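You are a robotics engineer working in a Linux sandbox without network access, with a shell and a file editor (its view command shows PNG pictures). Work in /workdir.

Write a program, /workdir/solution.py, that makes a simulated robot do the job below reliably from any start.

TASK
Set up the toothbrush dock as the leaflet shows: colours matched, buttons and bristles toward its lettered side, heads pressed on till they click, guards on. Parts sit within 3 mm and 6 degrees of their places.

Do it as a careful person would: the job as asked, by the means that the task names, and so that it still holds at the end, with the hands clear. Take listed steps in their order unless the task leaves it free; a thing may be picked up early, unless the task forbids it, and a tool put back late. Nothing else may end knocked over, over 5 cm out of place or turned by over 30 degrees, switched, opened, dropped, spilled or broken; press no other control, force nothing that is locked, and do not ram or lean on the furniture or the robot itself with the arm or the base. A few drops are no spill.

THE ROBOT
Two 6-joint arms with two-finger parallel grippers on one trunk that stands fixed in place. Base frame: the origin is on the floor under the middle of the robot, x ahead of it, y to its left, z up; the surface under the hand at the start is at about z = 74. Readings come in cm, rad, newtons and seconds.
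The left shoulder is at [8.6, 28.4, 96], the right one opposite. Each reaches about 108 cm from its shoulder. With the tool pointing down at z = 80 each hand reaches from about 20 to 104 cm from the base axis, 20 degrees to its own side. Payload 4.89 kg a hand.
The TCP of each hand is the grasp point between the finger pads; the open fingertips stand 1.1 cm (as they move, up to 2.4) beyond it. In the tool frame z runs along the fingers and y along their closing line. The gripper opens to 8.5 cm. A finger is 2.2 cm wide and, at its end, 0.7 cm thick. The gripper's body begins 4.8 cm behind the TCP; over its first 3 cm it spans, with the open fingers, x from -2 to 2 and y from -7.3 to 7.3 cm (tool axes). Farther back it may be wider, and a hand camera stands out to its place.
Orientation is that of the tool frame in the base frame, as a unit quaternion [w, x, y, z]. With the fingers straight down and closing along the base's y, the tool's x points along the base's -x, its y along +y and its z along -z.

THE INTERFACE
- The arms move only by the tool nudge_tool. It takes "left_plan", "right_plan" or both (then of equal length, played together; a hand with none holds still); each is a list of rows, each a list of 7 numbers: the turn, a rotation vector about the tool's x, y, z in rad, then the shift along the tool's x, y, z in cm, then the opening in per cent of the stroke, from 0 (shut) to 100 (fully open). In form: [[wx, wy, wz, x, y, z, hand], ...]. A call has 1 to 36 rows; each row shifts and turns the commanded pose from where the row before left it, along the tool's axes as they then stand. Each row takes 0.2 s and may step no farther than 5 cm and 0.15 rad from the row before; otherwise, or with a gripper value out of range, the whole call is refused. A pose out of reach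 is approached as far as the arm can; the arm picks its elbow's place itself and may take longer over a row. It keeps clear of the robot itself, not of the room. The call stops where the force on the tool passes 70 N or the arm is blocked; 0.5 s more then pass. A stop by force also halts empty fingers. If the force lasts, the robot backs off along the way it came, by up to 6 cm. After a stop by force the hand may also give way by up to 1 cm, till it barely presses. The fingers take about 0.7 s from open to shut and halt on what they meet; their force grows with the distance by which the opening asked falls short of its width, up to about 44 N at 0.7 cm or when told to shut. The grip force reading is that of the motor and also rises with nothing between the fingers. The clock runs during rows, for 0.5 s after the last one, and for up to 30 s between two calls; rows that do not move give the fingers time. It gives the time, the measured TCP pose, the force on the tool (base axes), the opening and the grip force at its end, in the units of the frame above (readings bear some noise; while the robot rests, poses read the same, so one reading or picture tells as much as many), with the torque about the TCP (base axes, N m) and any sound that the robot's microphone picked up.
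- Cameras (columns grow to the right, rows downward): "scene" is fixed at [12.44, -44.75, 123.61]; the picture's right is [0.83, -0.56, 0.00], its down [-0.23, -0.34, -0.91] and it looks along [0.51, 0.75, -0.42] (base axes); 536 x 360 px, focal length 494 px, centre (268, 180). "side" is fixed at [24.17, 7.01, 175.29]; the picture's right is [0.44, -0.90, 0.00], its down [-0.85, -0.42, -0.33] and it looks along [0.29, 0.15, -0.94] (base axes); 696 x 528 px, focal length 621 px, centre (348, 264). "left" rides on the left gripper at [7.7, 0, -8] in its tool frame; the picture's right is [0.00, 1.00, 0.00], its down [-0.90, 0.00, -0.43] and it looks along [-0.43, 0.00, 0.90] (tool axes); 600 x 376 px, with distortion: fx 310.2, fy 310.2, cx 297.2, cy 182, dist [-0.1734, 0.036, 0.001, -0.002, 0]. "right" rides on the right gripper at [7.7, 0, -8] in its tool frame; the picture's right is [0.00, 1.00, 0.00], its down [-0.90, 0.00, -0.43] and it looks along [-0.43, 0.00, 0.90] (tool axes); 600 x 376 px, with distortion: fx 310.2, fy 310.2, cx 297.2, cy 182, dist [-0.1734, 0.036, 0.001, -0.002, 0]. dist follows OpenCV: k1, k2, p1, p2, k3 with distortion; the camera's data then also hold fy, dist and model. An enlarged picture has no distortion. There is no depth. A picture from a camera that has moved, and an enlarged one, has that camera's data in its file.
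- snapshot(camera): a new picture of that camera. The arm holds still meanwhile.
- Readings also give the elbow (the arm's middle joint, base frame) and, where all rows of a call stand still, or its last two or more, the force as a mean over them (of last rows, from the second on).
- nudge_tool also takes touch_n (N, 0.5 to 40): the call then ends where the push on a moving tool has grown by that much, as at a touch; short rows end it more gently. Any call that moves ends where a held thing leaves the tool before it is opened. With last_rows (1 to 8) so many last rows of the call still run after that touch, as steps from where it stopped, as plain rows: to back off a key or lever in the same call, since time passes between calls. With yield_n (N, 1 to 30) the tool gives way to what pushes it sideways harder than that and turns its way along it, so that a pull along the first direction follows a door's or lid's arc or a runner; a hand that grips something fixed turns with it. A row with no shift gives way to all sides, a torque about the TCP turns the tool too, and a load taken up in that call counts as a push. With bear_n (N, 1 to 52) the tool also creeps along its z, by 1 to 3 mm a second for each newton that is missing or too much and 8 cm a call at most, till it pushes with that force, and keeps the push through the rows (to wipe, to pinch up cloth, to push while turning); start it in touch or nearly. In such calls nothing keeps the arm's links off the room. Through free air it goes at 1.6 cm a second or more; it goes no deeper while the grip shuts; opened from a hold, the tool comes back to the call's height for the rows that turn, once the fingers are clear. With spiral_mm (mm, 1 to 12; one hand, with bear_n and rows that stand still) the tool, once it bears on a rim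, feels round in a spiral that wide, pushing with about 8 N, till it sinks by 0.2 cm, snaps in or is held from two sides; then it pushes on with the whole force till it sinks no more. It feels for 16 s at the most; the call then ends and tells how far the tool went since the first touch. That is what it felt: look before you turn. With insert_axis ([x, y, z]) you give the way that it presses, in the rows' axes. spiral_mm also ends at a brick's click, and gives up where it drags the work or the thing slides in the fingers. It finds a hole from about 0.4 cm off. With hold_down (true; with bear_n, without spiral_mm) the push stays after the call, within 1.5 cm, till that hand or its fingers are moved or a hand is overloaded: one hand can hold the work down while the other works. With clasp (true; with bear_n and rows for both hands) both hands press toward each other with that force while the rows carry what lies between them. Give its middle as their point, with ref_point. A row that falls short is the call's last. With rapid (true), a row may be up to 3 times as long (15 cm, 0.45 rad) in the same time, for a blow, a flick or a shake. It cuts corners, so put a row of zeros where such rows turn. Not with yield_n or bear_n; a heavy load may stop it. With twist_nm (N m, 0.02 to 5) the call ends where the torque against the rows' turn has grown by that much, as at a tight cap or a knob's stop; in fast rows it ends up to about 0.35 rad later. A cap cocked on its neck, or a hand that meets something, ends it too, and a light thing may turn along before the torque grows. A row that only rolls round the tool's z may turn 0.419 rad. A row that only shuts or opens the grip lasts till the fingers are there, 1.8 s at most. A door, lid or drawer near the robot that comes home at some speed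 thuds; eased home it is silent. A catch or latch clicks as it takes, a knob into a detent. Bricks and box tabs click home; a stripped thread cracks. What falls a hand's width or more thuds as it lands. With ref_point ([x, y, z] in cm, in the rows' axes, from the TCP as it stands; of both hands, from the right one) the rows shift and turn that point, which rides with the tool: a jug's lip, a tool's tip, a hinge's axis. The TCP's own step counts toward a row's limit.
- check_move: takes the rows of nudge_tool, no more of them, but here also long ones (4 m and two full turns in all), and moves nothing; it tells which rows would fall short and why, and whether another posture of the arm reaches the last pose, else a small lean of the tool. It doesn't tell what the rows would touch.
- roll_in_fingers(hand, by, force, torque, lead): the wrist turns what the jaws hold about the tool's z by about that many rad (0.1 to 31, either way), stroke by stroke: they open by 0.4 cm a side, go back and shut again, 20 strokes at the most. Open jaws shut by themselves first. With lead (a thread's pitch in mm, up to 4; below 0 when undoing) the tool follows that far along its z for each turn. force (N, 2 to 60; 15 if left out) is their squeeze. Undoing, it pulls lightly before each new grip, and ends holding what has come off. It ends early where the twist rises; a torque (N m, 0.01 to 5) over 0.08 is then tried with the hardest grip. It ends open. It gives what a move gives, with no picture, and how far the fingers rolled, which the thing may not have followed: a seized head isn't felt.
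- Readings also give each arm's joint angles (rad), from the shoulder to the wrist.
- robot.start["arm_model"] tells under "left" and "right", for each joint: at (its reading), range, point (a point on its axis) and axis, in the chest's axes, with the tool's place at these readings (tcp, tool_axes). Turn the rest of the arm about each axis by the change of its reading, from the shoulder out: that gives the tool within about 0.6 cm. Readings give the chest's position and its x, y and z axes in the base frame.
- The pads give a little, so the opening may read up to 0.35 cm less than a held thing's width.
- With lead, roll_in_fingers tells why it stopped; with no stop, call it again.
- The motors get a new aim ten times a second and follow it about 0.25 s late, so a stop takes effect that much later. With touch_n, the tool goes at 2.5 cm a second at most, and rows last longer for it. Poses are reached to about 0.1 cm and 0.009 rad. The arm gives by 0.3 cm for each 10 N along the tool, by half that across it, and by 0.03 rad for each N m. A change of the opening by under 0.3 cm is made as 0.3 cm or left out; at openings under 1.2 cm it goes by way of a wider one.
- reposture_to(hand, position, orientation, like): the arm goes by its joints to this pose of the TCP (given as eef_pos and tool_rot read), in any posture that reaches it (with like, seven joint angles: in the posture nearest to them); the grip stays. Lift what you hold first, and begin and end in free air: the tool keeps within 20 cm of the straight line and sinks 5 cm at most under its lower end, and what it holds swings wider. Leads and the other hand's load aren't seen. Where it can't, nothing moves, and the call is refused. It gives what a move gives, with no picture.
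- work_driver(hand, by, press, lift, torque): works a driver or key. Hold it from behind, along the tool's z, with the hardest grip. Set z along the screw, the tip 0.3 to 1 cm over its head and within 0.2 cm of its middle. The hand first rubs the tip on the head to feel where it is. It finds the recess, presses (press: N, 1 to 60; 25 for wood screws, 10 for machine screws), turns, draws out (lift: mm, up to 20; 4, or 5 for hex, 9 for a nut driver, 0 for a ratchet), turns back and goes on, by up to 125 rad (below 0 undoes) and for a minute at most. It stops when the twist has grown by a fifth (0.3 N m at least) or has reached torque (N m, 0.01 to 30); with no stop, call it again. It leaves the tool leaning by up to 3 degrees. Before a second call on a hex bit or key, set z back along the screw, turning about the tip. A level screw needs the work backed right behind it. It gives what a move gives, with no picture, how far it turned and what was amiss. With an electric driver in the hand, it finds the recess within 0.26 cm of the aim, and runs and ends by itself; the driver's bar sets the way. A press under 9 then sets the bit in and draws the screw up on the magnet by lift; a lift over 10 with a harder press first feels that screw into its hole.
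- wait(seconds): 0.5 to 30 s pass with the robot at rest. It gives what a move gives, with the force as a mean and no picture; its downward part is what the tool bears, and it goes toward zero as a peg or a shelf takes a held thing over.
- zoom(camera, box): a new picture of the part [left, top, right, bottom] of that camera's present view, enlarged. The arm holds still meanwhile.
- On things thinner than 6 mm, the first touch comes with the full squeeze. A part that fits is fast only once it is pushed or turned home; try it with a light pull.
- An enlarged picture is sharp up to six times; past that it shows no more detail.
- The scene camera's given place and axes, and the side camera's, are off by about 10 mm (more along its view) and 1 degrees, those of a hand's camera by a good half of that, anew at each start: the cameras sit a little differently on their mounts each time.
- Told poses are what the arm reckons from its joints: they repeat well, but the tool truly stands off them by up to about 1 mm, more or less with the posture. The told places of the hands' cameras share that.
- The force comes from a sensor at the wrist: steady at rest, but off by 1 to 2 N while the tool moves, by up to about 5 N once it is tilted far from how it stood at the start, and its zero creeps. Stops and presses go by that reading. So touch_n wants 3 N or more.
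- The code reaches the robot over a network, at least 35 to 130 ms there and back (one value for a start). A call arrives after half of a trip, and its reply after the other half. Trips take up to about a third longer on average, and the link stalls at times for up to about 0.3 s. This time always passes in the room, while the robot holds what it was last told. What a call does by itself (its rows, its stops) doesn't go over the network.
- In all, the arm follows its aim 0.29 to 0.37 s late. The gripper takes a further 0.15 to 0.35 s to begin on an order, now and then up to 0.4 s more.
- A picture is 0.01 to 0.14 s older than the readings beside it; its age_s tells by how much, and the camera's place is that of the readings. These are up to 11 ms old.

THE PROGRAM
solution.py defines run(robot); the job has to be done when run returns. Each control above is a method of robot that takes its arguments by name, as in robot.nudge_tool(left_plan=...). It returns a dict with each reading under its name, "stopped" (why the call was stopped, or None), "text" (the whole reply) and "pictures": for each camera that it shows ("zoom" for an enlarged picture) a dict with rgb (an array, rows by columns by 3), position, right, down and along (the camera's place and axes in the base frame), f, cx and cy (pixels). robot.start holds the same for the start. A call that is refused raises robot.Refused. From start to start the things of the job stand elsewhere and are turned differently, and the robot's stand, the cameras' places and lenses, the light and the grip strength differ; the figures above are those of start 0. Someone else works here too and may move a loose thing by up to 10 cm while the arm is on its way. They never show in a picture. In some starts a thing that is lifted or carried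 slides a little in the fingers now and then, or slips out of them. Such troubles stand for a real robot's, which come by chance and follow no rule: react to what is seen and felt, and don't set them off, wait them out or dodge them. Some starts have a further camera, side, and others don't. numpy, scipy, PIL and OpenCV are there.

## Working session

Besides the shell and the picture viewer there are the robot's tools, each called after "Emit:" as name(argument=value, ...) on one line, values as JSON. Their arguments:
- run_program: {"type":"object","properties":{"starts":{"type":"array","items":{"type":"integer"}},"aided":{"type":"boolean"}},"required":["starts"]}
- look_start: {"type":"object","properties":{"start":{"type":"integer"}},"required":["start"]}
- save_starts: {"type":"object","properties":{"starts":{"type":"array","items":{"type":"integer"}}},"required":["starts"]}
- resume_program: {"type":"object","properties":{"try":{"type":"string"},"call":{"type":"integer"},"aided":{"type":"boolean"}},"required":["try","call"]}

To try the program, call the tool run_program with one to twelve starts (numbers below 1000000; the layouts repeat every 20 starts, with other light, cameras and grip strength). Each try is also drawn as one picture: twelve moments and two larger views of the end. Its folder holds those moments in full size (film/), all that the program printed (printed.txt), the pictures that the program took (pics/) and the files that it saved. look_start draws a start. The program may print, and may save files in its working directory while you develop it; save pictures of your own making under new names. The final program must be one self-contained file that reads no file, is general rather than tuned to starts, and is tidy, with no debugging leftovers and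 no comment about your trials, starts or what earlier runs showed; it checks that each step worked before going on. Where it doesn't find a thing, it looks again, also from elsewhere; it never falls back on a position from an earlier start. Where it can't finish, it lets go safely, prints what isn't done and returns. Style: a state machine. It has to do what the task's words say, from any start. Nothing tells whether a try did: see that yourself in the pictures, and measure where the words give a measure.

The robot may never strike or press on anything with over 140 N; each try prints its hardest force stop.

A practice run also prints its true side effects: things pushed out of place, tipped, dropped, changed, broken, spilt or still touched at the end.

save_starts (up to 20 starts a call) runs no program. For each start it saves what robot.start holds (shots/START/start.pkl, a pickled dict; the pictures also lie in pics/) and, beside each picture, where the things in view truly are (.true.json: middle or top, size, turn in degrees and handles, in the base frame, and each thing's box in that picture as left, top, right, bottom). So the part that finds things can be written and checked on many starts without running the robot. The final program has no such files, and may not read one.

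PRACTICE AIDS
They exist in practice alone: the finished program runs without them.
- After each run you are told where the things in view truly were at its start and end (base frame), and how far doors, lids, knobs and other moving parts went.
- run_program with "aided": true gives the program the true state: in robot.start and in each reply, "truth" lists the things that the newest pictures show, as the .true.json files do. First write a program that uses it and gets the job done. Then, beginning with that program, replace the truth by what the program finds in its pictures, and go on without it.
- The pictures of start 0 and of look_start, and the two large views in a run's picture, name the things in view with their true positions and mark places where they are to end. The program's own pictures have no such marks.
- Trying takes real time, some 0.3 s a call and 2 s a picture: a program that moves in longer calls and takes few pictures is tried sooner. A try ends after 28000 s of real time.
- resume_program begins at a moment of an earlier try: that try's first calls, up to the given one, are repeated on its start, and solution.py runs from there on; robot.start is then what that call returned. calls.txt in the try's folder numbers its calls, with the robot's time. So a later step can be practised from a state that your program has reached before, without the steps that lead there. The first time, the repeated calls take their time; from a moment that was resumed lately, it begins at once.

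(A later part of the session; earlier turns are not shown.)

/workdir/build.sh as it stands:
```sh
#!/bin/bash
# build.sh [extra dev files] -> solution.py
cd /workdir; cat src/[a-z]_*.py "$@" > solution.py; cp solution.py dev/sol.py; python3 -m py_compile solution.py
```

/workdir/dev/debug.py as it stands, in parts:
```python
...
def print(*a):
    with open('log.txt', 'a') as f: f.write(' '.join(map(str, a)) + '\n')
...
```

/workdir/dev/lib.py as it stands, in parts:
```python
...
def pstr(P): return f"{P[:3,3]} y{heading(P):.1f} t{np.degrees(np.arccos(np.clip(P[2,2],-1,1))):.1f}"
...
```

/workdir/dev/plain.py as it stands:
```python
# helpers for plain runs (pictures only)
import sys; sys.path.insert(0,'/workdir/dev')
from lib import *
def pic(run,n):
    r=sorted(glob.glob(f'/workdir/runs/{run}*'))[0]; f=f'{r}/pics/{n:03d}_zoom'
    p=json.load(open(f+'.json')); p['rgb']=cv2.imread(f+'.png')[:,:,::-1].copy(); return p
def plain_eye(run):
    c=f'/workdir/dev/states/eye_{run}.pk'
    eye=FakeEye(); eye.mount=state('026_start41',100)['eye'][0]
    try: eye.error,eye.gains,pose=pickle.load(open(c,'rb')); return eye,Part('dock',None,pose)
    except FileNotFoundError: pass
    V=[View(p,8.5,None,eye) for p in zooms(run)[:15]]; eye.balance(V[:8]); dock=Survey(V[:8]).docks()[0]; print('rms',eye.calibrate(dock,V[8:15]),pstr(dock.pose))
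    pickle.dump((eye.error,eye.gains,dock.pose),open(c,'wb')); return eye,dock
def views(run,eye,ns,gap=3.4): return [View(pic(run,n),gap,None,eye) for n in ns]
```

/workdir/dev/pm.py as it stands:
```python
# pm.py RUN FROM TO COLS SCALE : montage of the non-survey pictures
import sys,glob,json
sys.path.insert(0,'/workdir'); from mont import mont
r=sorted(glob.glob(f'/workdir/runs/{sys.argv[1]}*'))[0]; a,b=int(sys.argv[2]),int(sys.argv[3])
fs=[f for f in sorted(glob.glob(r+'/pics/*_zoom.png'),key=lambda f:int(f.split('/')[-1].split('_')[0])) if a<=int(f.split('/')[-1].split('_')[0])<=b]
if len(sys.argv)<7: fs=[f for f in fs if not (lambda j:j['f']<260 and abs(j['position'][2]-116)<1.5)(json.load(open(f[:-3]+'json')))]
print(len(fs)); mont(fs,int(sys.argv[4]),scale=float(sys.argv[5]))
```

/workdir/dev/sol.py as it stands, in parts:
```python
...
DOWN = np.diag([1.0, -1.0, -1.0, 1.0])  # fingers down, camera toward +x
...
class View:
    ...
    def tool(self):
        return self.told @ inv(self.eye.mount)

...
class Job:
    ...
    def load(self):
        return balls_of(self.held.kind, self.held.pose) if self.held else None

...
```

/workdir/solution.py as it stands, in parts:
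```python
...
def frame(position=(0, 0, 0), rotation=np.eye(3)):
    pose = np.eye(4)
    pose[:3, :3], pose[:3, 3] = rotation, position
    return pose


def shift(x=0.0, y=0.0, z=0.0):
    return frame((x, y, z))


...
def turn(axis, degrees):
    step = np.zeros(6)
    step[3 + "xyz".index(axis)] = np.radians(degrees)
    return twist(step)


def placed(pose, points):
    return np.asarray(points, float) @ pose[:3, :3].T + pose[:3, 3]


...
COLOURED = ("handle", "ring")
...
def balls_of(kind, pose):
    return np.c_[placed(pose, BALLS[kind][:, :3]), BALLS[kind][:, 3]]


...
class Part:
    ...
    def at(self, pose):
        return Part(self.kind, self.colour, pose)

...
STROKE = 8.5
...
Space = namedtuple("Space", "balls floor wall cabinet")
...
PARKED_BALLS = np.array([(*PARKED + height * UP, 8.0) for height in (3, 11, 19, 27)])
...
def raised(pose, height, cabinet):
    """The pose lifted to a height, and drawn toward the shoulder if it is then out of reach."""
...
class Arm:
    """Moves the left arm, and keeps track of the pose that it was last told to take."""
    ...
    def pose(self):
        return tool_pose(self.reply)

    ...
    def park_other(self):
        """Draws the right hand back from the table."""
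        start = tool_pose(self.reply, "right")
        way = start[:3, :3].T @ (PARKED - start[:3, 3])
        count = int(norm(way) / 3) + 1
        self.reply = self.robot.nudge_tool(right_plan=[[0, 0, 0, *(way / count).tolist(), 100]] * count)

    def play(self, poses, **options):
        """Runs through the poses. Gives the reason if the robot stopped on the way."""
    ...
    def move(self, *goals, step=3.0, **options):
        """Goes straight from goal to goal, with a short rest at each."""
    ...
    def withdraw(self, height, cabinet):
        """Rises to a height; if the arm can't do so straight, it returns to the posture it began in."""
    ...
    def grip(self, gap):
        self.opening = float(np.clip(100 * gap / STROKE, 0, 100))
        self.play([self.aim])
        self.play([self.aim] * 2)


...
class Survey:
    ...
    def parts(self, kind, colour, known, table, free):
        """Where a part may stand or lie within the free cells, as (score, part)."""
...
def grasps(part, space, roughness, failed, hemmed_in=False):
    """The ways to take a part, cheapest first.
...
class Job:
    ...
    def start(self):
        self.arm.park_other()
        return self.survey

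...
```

View /workdir/m.png

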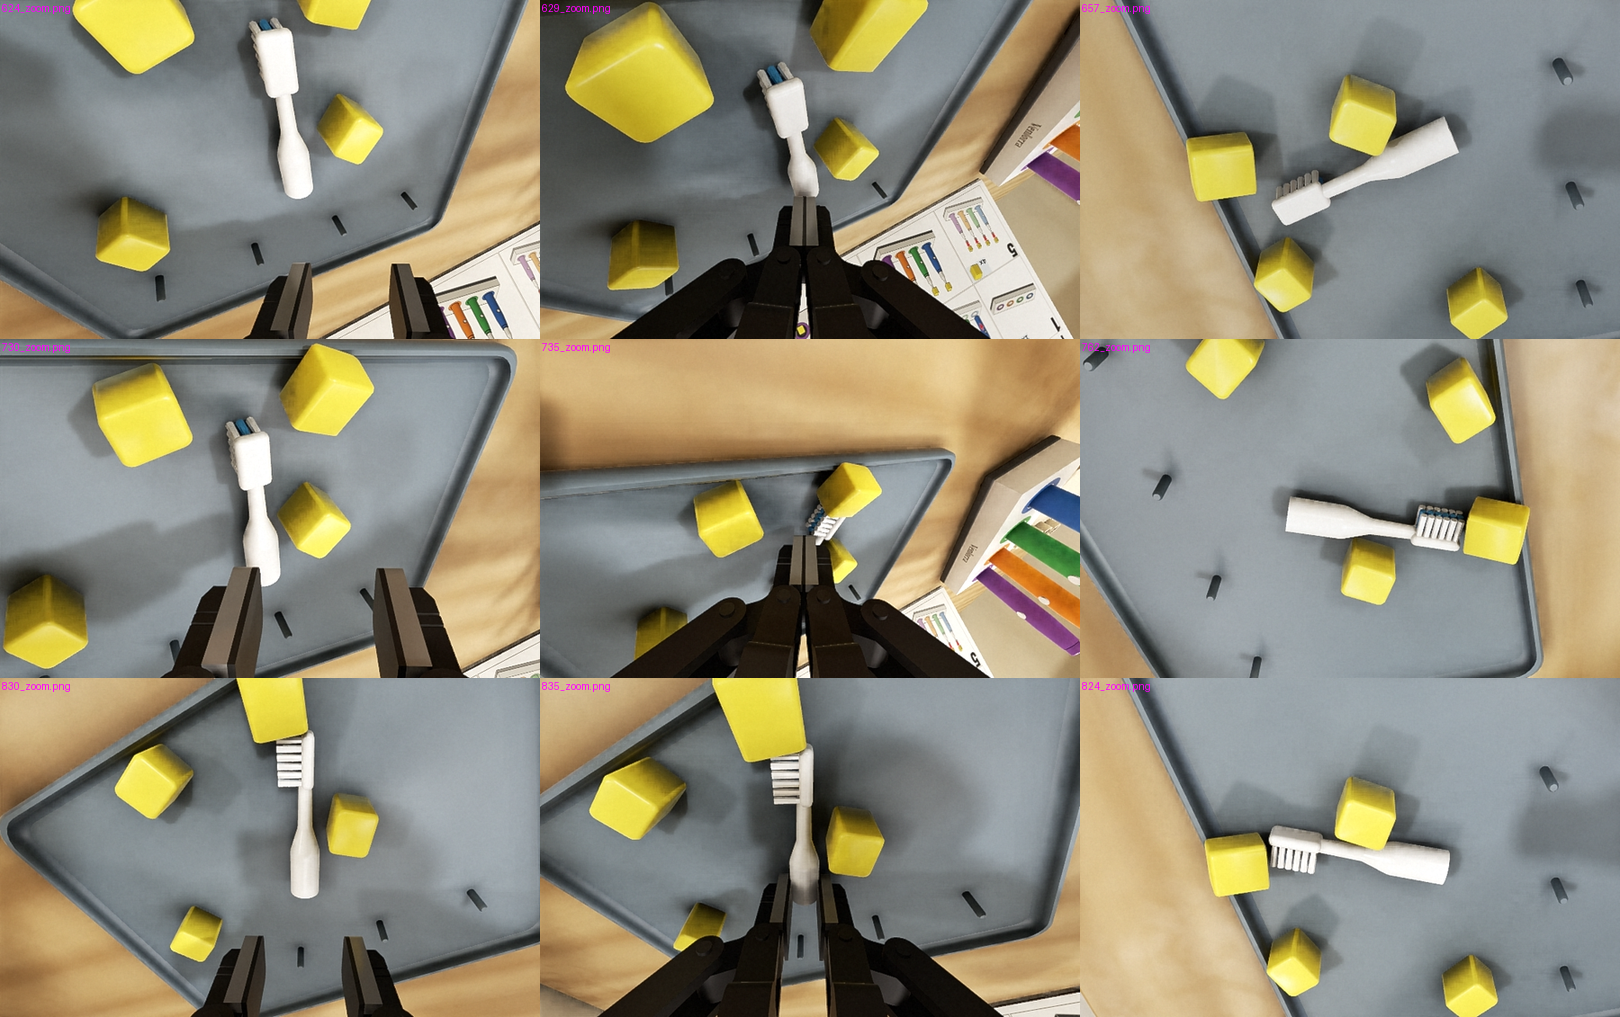

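View /workdir/runs/041_start119/film.png

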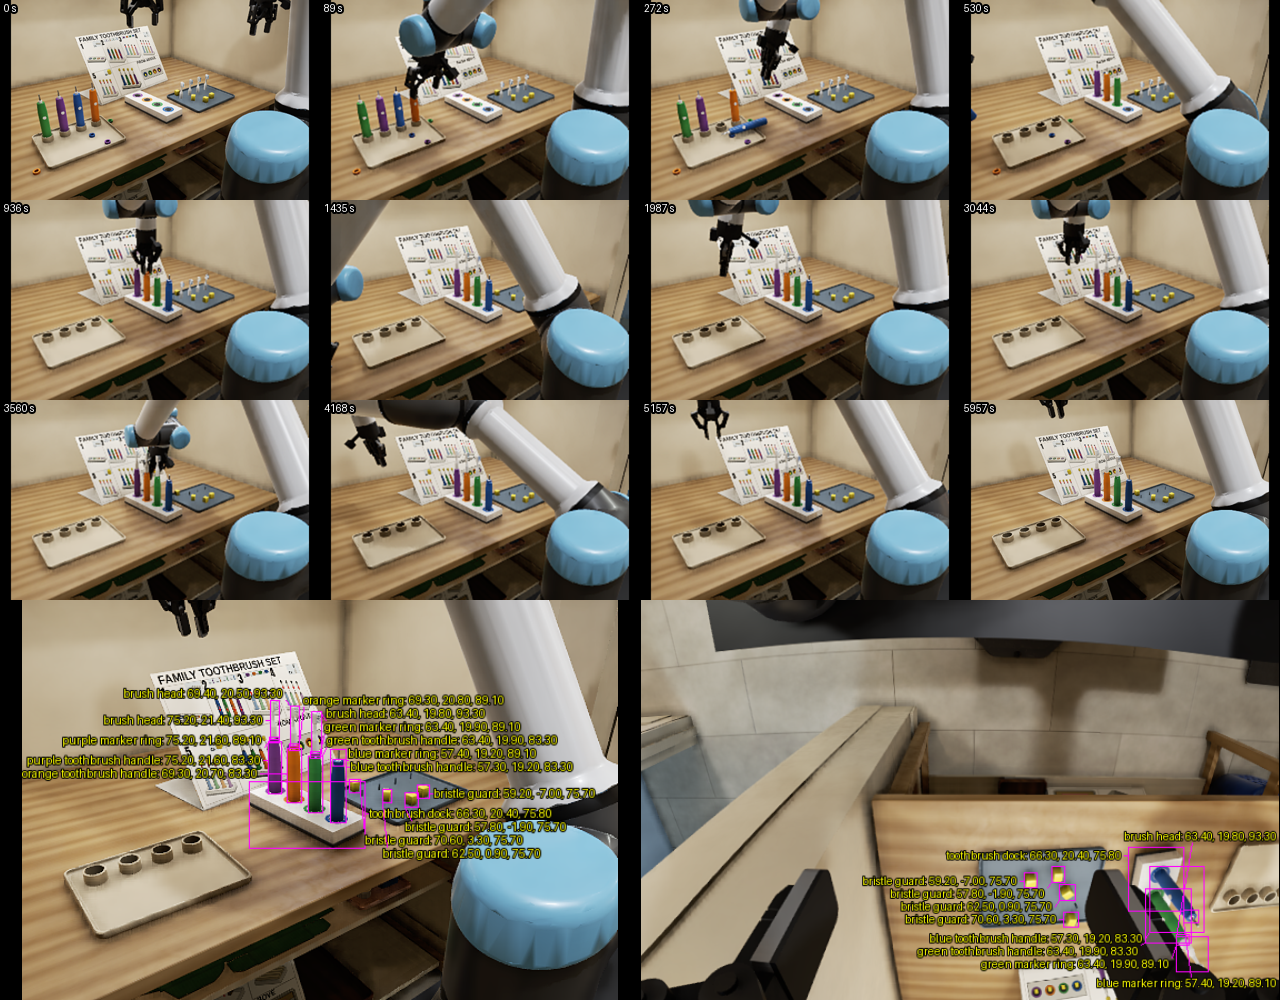

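```bash
cd /workdir && cat > dev/t42.py <<'E'
import json,glob,sys,numpy as np
r=glob.glob(f'/workdir/runs/{sys.argv[1]}*')[0]
fs=sorted(glob.glob(r+'/pics/*_zoom.json'),key=lambda f:int(f.split('/')[-1].split('_')[0]))
prev=0
for f in fs:
    j=json.load(open(f)); n=int(f.split('/')[-1].split('_')[0])
    wide=j['f']<400 and abs(j['position'][2]-116)<1.5
    if wide and not prev: print(n,end=' ')
    prev=wide
E
python3 dev/t42.py 041_start119
```

```text
5 91 317 530 663 747 839 933 1024 1118 1204 1291 1383 1472 1562 1653 1742 1829 
```

```bash
cd /workdir && python3 dev/pm.py 041_start119 505 700 6 0.42; cat > dev/t43.py <<'E'
from plain import *
run='041_start119'; eye,dock=plain_eye(run)
r=glob.glob(f'/workdir/runs/{run}')[0]
for n in sorted(int(f.split('/')[-1].split('_')[0]) for f in glob.glob(r+'/pics/*_zoom.json')):
    if 505<n<532 or 620<n<665: v=views(run,eye,[n])[0]; print(n,pstr(v.tool@DOWN))
E
cd dev; python3 t43.py
```

```text
32
rms 0.01287221151912862 [66.419 20.365 77.646] y-82.7 t0.0
514 [ 67.771 -12.248  87.533] y-178.2 t0.4
519 [ 67.973 -12.228  82.489] y-178.7 t0.4
530 [ 47.042  -4.946 107.987] y179.8 t0.1
632 [74.933 -8.69  82.125] y150.8 t0.3
639 [70.501 -6.056 82.096] y150.8 t0.2
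644 [70.418 -6.05  77.153] y150.3 t0.3
663 [ 44.003   5.059 107.938] y139.9 t0.2
```

View /workdir/m.png

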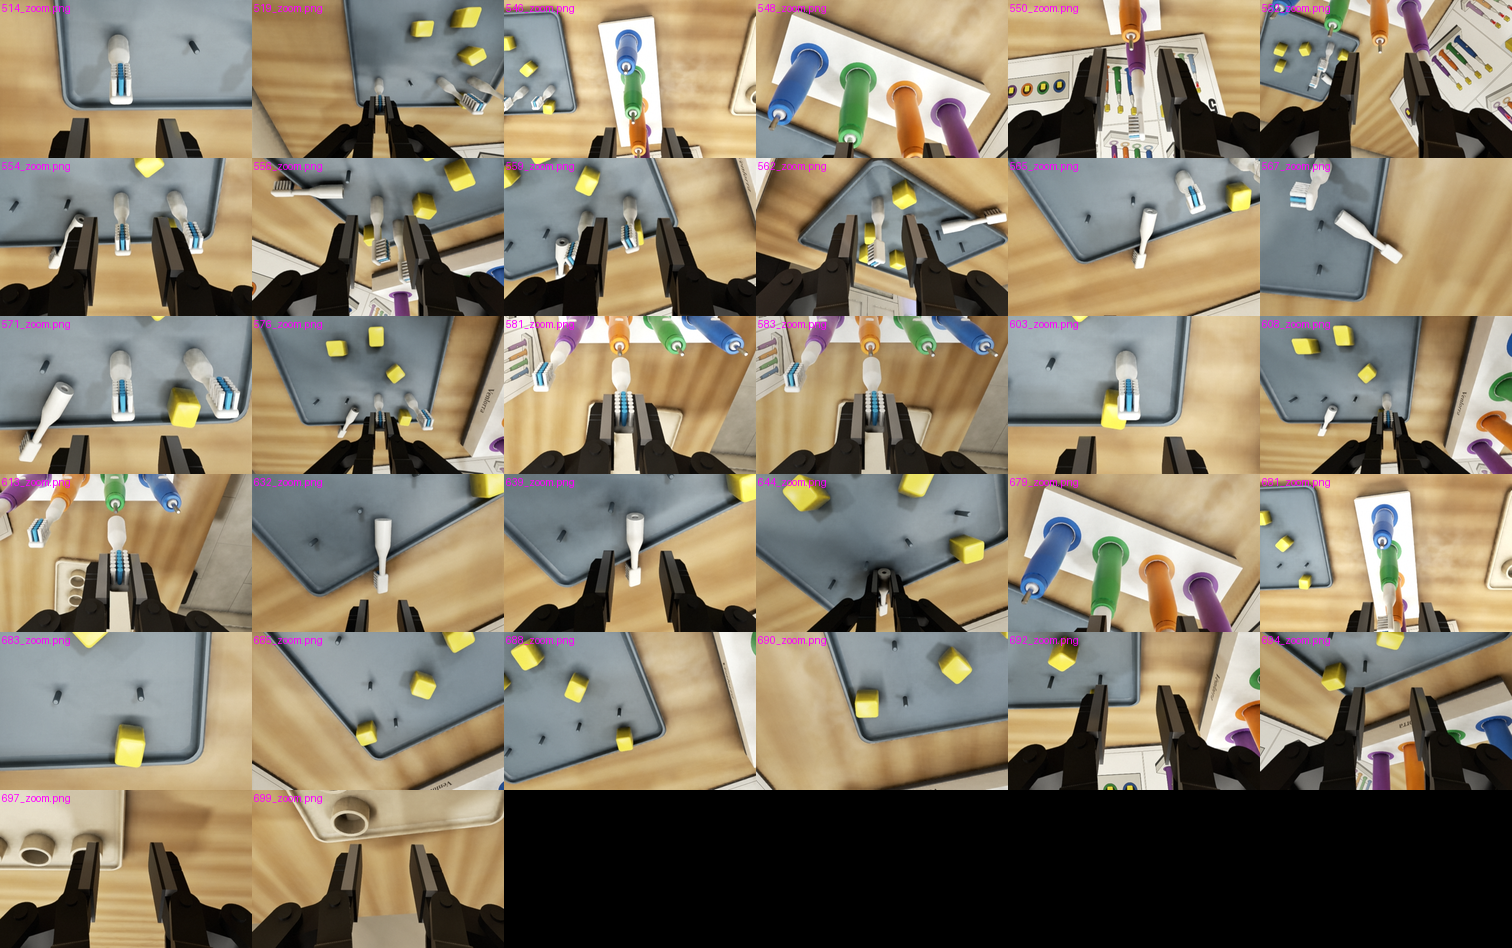

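```bash
cd /workdir && cat dev/inject.py dev/lab1.py; ls runs | cut -d_ -f1 | uniq -c | tr '\n' ' '; grep -l "left the tool" runs/*/log.txt | wc -l; grep -h -c "stop .*left the tool" runs/*/log.txt | paste -sd+ | bc
```

```text
def HOOK(job):
    seed = int(abs(sum(job.robot.start['left_joint angles'])) * 1000) + int(job.robot.start['pictures']['scene']['rgb'][::50, ::50].sum())
    rng = np.random.default_rng(seed); arm = job.arm; play = arm.play
    plan = {k: (int(rng.integers(4)), rng.uniform(0, 1)) for k in INJECT}; print('   inject plan', plan)
    def hooked(poses, **o):
        import sys
        names = [sys._getframe(i).f_code.co_name for i in (1, 2, 3)]
        h = job.held
        if h and h.kind in plan and names == ['move', 'go', 'carry'] and sum(k == h.kind for k, _ in job.bench.done) >= plan[h.kind][0]:
            share = plan.pop(h.kind)[1]; n = max(int(share * len(poses)), 1)
            play(poses[:n], **o); print('   INJECTED drop of', h, 'at', h.at(arm.pose @ h.pose).middle)
            arm.opening = 100 * (arm.gap + 0.6) / STROKE
            play((list(poses[n:n + 4]) + [poses[-1]] * 4)[:4]); arm.grip(0)
            return 'the held thing left the tool (injected)'
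        return play(poses, **o)
    arm.play = hooked
INJECT = ('handle', 'ring', 'head', 'guard')


def HOOK(job):
    global MOST_TROUBLES
    seed = int(abs(sum(job.robot.start['left_joint angles'])) * 1000) + int(job.robot.start['pictures']['scene']['rgb'][::50, ::50].sum())
    rng = np.random.default_rng(seed); arm = job.arm; play = arm.play; L = dict(n=0, shown=False)
    class Dropped(Exception): pass
    def hooked(poses, **o):
        import sys
        names = [sys._getframe(i).f_code.co_name for i in (1, 2, 3)]
        h = job.held
        if h and h.kind == 'head' and names == ['move', 'go', 'carry'] and L['n'] < 4:
            D = job.bench.dock.pose
            near = [n for n, p in enumerate(poses) if (abs(placed(inv(D), p[:3, 3])[:2]) < (8, 15)).all()]
            if near and (o or rng.uniform() < 0.75):
                n = max(int(rng.choice(near)), 1); L['n'] += 1
                play(poses[:n], **o); print('   INJECTED drop of', h, 'at', placed(inv(D), h.at(arm.pose @ h.pose).middle))
                arm.opening = 100 * (arm.gap + 0.6) / STROKE
                play((list(poses[n:n + 4]) + [poses[-1]] * 4)[:4]); arm.grip(0)
                raise Dropped()
        return play(poses, **o)
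    arm.play = hooked
    carry0, find0, stock0 = job.carry, job.find_dock, job.take_stock
    def carry():
        try: return carry0()
        except Dropped:
            job.bench.held = None; arm.grip(3); arm.withdraw(SURVEY_HEIGHT, job.bench.cabinet)
            if job.bench.loose and L['n'] < 4: return job.choose
            L['n'] = 4; globals()['MOST_TROUBLES'] = job.counts['troubles'] + 4
            return job.recover
    def find_dock():
        r = find0()
        if L['n'] == 4 and not L['shown']:
            L['shown'] = True; b = job.bench; seen = {}
            job.look_from(placed(b.dock.pose, DOCK_TOP), Look(40, (10,)), np.r_[0:360:30])
            for k, t in enumerate([t for t in DBG['truth'] if 'head' in t['name']]):
                c = np.array(t['centre']); print('   HEAD', k, t, 'in dock', placed(inv(b.dock.pose), c))
                views = job.look_twice(around(c[None], 5), Look(28, (30, 20, 40), 17)); e = job.eye
                pickle.dump(dict(truth=t, views=[_pack(v) for v in views], eye=(e.mount, e.error, e.gains), dock=b.dock.pose), open(f'head{k}.pkl', 'wb'))
        return r
    def take_stock():
        return job.finish if job.bench.step == 'guard' else stock0()
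    job.carry, job.find_dock, job.take_stock = carry, find_dock, take_stock
      1 002       1 003       1 004       1 005       1 006       4 007       1 008       1 009       1 010       1 011       7 012       1 013       1 014       4 015       1 016       1 017       4 018       4 019       6 020       4 021       8 022      12 023       8 024       8 025       8 026       1 027       1 028       1 029       1 030       1 031       1 032       1 033       1 034       1 035       1 036       1 037       1 038       1 039       8 040       8 041 14bash: bc: command not found
```

```bash
cd /workdir && f=$(grep -l "left the tool" runs/02[345]*/log.txt | head -1); echo $f; grep -n -B8 -A22 "stop .*left the tool" $f | cut -c1-190 | head -60
```

```text
runs/023_start19/log.txt
44-[93 t286 cpu214] release
45-   #14 recognise orange handle [69.18 20.7  75.16] y-82.7 t0.0 d[-0.03 -0.06 -0.03] e0.74 ev196 | T[0.02 0.07 0.01] y-83 t0
46-[101 t306 cpu216] take_stock
47-[101 t306 cpu216] choose
48-   purple handle cost 1.8 gap 4.2 tool [67.82 55.21 86.28] y135.6 t5.0 rel [-0.9   0.   11.66]
49-[101 t306 cpu216] approach
50-   #15 approach purple handle [67.77 55.28 74.58] y-179.3 t0.0 d[ 0.03 -0.02  0.  ] e0.65 ev48 | T[ 0.08  0.02 -0.01] y-180 t0
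51-[107 t320 cpu217] pick
52:   stop stopped in row 5 (left hand): the held thing left the tool; the commanded p [67.85, 55.27, 94.71] [0.0, 0.0, -0.4]
53-pick: stopped in row 5 (left hand): the held thing left the tool; the commanded pose is now the measured one
54-[113 t332 cpu217] recover
55-[117 t338 cpu217] survey
56-[134 t367 cpu217] find_dock
57-   #16 dock_at dock [66.26 20.36 77.59] y-82.6 t0.0 d[ 0.03 -0.01  0.  ] e0.94 ev655 | T[0.04 0.04 0.01] y-83 t0
58-[138 t378 cpu223] check
59-   #17 recognise blue handle [57.27 19.27 75.17] y-85.0 t0.0 d[-0.07  0.08 -0.02] e0.76 ev200 | T[ 0.03  0.09 -0.  ] y-84 t0
60-   #18 recognise orange handle [69.16 20.73 75.18] y-78.9 t0.0 d[-0.08 -0.02 -0.01] e0.75 ev200 | T[ 0.04  0.05 -0.01] y-83 t0
61-[148 t415 cpu225] take_stock
62-   #19 recognise green handle [67.76 60.92 74.58] y-177.6 t0.0 d[0.01 0.01 0.  ] e0.76 ev194 | T[ 0.09 -0.02 -0.01] y-180 t0
63-   #20 recognise purple handle [67.75 55.29 74.58] y-179.2 t0.0 d[-0.33  0.54  0.29] e0.77 ev208 | T[ 0.09  0.01 -0.01] y-180 t0
64-[156 t441 cpu229] choose
65-   orange handle cost 0.5 gap 4.2 tool [69.16 20.73 86.88] y-123.9 t0.0 rel [-0.   0.  11.7]
66-[156 t441 cpu230] approach
67-   #21 approach orange handle [69.2  20.76 75.18] y-79.1 t0.0 d[0.04 0.03 0.  ] e0.65 ev48 | T[ 0.    0.02 -0.01] y-83 t0
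68-[162 t456 cpu230] pick
69-   gap 2.67 held [  0.06   0.   -11.71] y44.8 t0.1
70-[168 t468 cpu230] carry
71-   to orange [69.24 20.74 75.19] y-82.6 t0.0 cost 0.3
72-[169 t471 cpu230] insert
73-   #22 held orange handle [69.23 20.81 79.2 ] y-82.8 t0.1 d[-0.01  0.01 -0.01] e0.63 ev64 | T[0.08 0.04 0.08] y-87 t0
74-       in tool [  0.05   0.03 -11.72] y44.8 t0.3
--
360-[592 t1515 cpu299] release
361-   #115 recognise guard [75.21 21.17 95.04] y97.3 t0.0 d[-0.02  0.02  0.05] e0.76 ev111 | T[-0.01  0.03 -0.01] y-83 t0
362-[599 t1526 cpu301] take_stock
363-[599 t1526 cpu301] choose
364-   guard cost 2.6 gap 3.4 tool [62.54  0.82 77.9 ] y131.9 t5.0 rel [-0.14  0.    3.29]
365-[599 t1526 cpu302] approach
366-   #116 approach guard [62.46  0.93 74.61] y131.8 t0.0 d[ 0.02  0.   -0.  ] e0.86 ev62 | T[ 0.04 -0.03 -0.08] y-228 t0
367-[605 t1551 cpu303] pick
368:   stop stopped in row 8 (left hand): the held thing left the tool; the commanded p [62.58, 0.86, 80.96] [-0.2, 0.2, -0.5]
369-pick: stopped in row 8 (left hand): the held thing left the tool; the commanded pose is now the measured one
370-[610 t1561 cpu303] recover
371-[614 t1566 cpu303] survey
372-[631 t1599 cpu303] find_dock
373-   #117 dock_at dock [66.24 20.38 77.59] y-82.6 t0.0 d[-0.01  0.01  0.  ] e0.93 ev539 | T[0.06 0.02 0.01] y-83 t0
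374-[635 t1612 cpu307] check
375-   #118 recognise guard [57.4  18.96 95.04] y97.5 t0.0 d[0.03 0.11 0.05] e0.80 ev100 | T[ 0.   -0.06 -0.11] y-262 t0
376-   #119 recognise guard [75.23 21.15 95.  ] y97.1 t0.0 d[ 0.01 -0.01  0.01] e0.76 ev112 | T[-0.03  0.05  0.03] y-83 t0
377-[643 t1634 cpu312] take_stock
378-   #120 recognise guard [70.57  3.3  74.59] y171.7 t0.0 d[ 0.04 -0.01 -0.05] e0.78 ev123 | T[ 0.03 -0.   -0.06] y-189 t0
379-   #121 recognise guard [59.46  2.52 75.57] y88.0 t90.0 d[ 0.62 -0.09  0.11] e0.73 ev161 | T[-0.02 -0.01  0.03] y-186 t90
380-   #122 recognise guard [59.42  2.51 75.61] y-84.1 t90.0 d[ 0.57 -0.1   0.15] e0.73 ev230 | T[ 0.03  0.   -0.01] y-186 t90
381-[654 t1674 cpu319] choose
382-   guard cost 4.5 gap 3.4 tool [70.42  3.32 77.94] y171.7 t10.0 rel [-0.73  0.    3.28]
383-[654 t1674 cpu321] approach
384-   #123 approach guard [70.57  3.31 74.59] y171.5 t0.0 d[-0.    0.01  0.  ] e0.91 ev65 | T[ 0.03 -0.01 -0.06] y-189 t0
385-[659 t1696 cpu321] pick
386-   gap 1.76 held [-0.74 -0.   -3.26] y-0.0 t10.2
387-[665 t1707 cpu321] carry
```

```bash
cd /workdir && sed -n 1,30p dev/collect.py; python3 - <<'E'
import pickle,glob,json
for s in range(20):
    f=glob.glob(f'shots/{s}/pics/*scene.true.json') or glob.glob(f'shots/{s}/*scene.true.json')
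    if not f: continue
    T=json.load(open(f[0])); T=T if isinstance(T,list) else T.get('things',T)
    print(s,[(t['name'][:12],[round(v) for v in (t.get('centre') or t.get('top'))[:2]]) for t in T if 'dock' in t['name'] or 'tray' in t['name'] or 'leaf' in t['name']], len(T))
E
```

```text
import pickle
def truth_parts(truth):
    out=[]
    for t in truth:
        n=t['name']; kind='dock' if 'dock' in n else 'handle' if 'handle' in n else 'ring' if 'ring' in n else 'head' if 'head' in n else 'guard'
        col=n.split()[0] if kind in('handle','ring') else None
        P=shift(*t['centre'][:2],t['foot_top_z'][kind=='dock'])@turn('z',t['yaw']-90)
        if kind=='head': P=P@shift(-.2)
        out.append(Part(kind,col,P)); out[-1].ttilt=t['tilt']; out[-1].centre=t['centre']
    return out
def run(robot):
    arm=Arm(robot); eye=Eye(robot,arm); arm.park_other()
    T={}
    for t in robot.start['truth']: T[tuple(t['centre'])]=t
    rec=[]
    def pic(tag,pts=None):
        v=eye.picture(pts); rec.append((tag,dict(rgb=v.raw,f=v.f,cx=v.centre[0],cy=v.centre[1],position=v.told[:3,3],right=v.told[:3,0],down=v.told[:3,1],along=v.told[:3,2]),arm.gap,arm.pose,arm.aim)); return v
    arm.move(raised(arm.aim,108))
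    views=[]
    for x,y in ((50,-5),(50,15),(50,35),(50,55),(64,55),(64,35),(64,15),(64,-5)):
        arm.move(shift(x,y,108)@turn('z',180)@DOWN,step=4); views.append(pic('survey'))
    eye.balance(views)
    for t in robot.snapshot(camera='scene')['truth']: T[tuple(t['centre'])]=t
    parts=truth_parts(T.values()); dock=[p for p in parts if p.kind=='dock'][0]
    heads=sorted([p for p in parts if p.kind=='head'],key=lambda p:-p.pose[1,3])
    extra=[heads[-1].at(frame(heads[-1].pose[:3,3]-heads[-2].pose[:3,3])@heads[-1].pose)]
    balls=np.vstack([balls_of(p.kind,p.pose) for p in parts+extra])
    def go(goal):
        stops,room=route(arm.aim,goal,8.5,balls,74.6,96)
        if room<0: print('room',room)
0 [('toothbrush d', [53, 22])] 16
1 [('toothbrush d', [54, 24])] 16
2 [('toothbrush d', [68, 20])] 16
3 [('toothbrush d', [62, 19])] 16
4 [('toothbrush d', [71, 24])] 16
5 [('toothbrush d', [69, 9])] 16
6 [('toothbrush d', [54, 19])] 16
7 [('toothbrush d', [71, 15])] 16
8 [('toothbrush d', [57, 14])] 16
9 [('toothbrush d', [67, 19])] 16
10 [('toothbrush d', [63, 15])] 16
11 [('toothbrush d', [63, 15])] 16
12 [('toothbrush d', [61, 14])] 16
13 [('toothbrush d', [60, 32])] 16
14 [('toothbrush d', [56, 19])] 16
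15 [('toothbrush d', [65, 10])] 16
16 [('toothbrush d', [66, 19])] 16
17 [('toothbrush d', [58, 20])] 16
18 [('toothbrush d', [53, 10])] 16
19 [('toothbrush d', [66, 20])] 16
```

```bash
cd /workdir && cat > dev/lab4.py <<'E'


# scatter of own drops from several heights
def run(robot):
    import pickle
    np.set_printoptions(precision=1, suppress=True)
    arm = Arm(robot); arm.park_other(); truth = robot.start['truth']; parts = []
    for t in truth:
        n = t['name']; kind = 'dock' if 'dock' in n else 'handle' if 'handle' in n else 'ring' if 'ring' in n else 'head' if 'head' in n else 'guard'
        P = shift(*t['centre'][:2], t['foot_top_z'][kind == 'dock']) @ turn('z', t['yaw'] - 90)
        parts.append(Part(kind, n.split()[0] if kind in COLOURED else None, P @ shift(-.2 * (kind == 'head'))))
    dock = [p for p in parts if p.kind == 'dock'][0]; parts.remove(dock)
    heads = sorted([p for p in parts if p.kind == 'head'], key=lambda p: -p.pose[1, 3])
    extra = [heads[-1].at(frame(heads[-1].pose[:3, 3] - heads[-2].pose[:3, 3]) @ heads[-1].pose), heads[0].at(frame(heads[0].pose[:3, 3] - heads[1].pose[:3, 3]) @ heads[0].pose)]
    seen = [np.array(t['centre']) for t in truth]; k = int(dock.pose[1, 3] * 10)
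    order = [p for kind in ('head', 'guard', 'handle', 'ring') for p in parts if p.kind == kind]
    for part in order:
        parts.remove(part); k += 1; h = (4, 12, 24)[k % 3]
        try:
            space = Space(np.vstack([PARKED_BALLS] + [balls_of(p.kind, p.pose) for p in parts + extra + [dock]]), 74., -np.inf, 999.)
            g = grasps(part, space, lambda p: 0 * p[..., 0], [])[0]
            arm.grip(g.gap); arm.move(raised(arm.aim, 110, 999), raised(g.tool, 110, 999), shift(z=g.rise) @ g.tool, step=4.5); arm.move(g.tool, step=1); arm.grip(0)
            if arm.gap < 0.5: print('missed', part); continue
            held = part.at(inv(g.tool) @ part.pose)
            spot = np.array([dock.pose[0, 3] + 14 + (k % 4) * 2, 78 + (k % 2) * 4, 74 + h])
            end = frame(spot - placed(part.pose, (0, 0, 0))) @ g.tool
            arm.move(shift(z=5) @ g.tool, step=1.5); arm.move(raised(g.tool, 108, 999), raised(shift(y=6) @ end, 108, 999), shift(y=6) @ end, step=3)
            arm.play([shift(y=3) @ end]); arm.opening = 100 * (arm.gap + 0.6) / STROKE
            arm.play([end, shift(y=-3) @ end, shift(y=-6) @ end]); arm.move(raised(arm.aim, 110, 999), step=4)
            arm.move(shift(spot[0] - 12, 70, 112) @ turn('z', 180) @ DOWN, step=4.5); robot.wait(seconds=2)
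            new = []
            for cam in ('left', 'scene'):
                new = new or [t for t in robot.snapshot(camera=cam)['truth'] if part.kind in t['name'].split()[-1] and min(norm(np.array(t['centre']) - s) for s in seen) > 0.4]
            seen += [np.array(t['centre']) for t in new]
            print('DROP', part.kind, h, [(np.round(np.array(t['centre'][:2]) - spot[:2], 1).tolist(), t['tilt']) for t in new], flush=True)
        except (Trouble, IndexError) as e:
            print('skipped', part, str(e)[:50]); arm.aim = arm.pose; arm.withdraw(110, 999)
E
./build.sh dev/lab4.py
```

```text
(no output)
```

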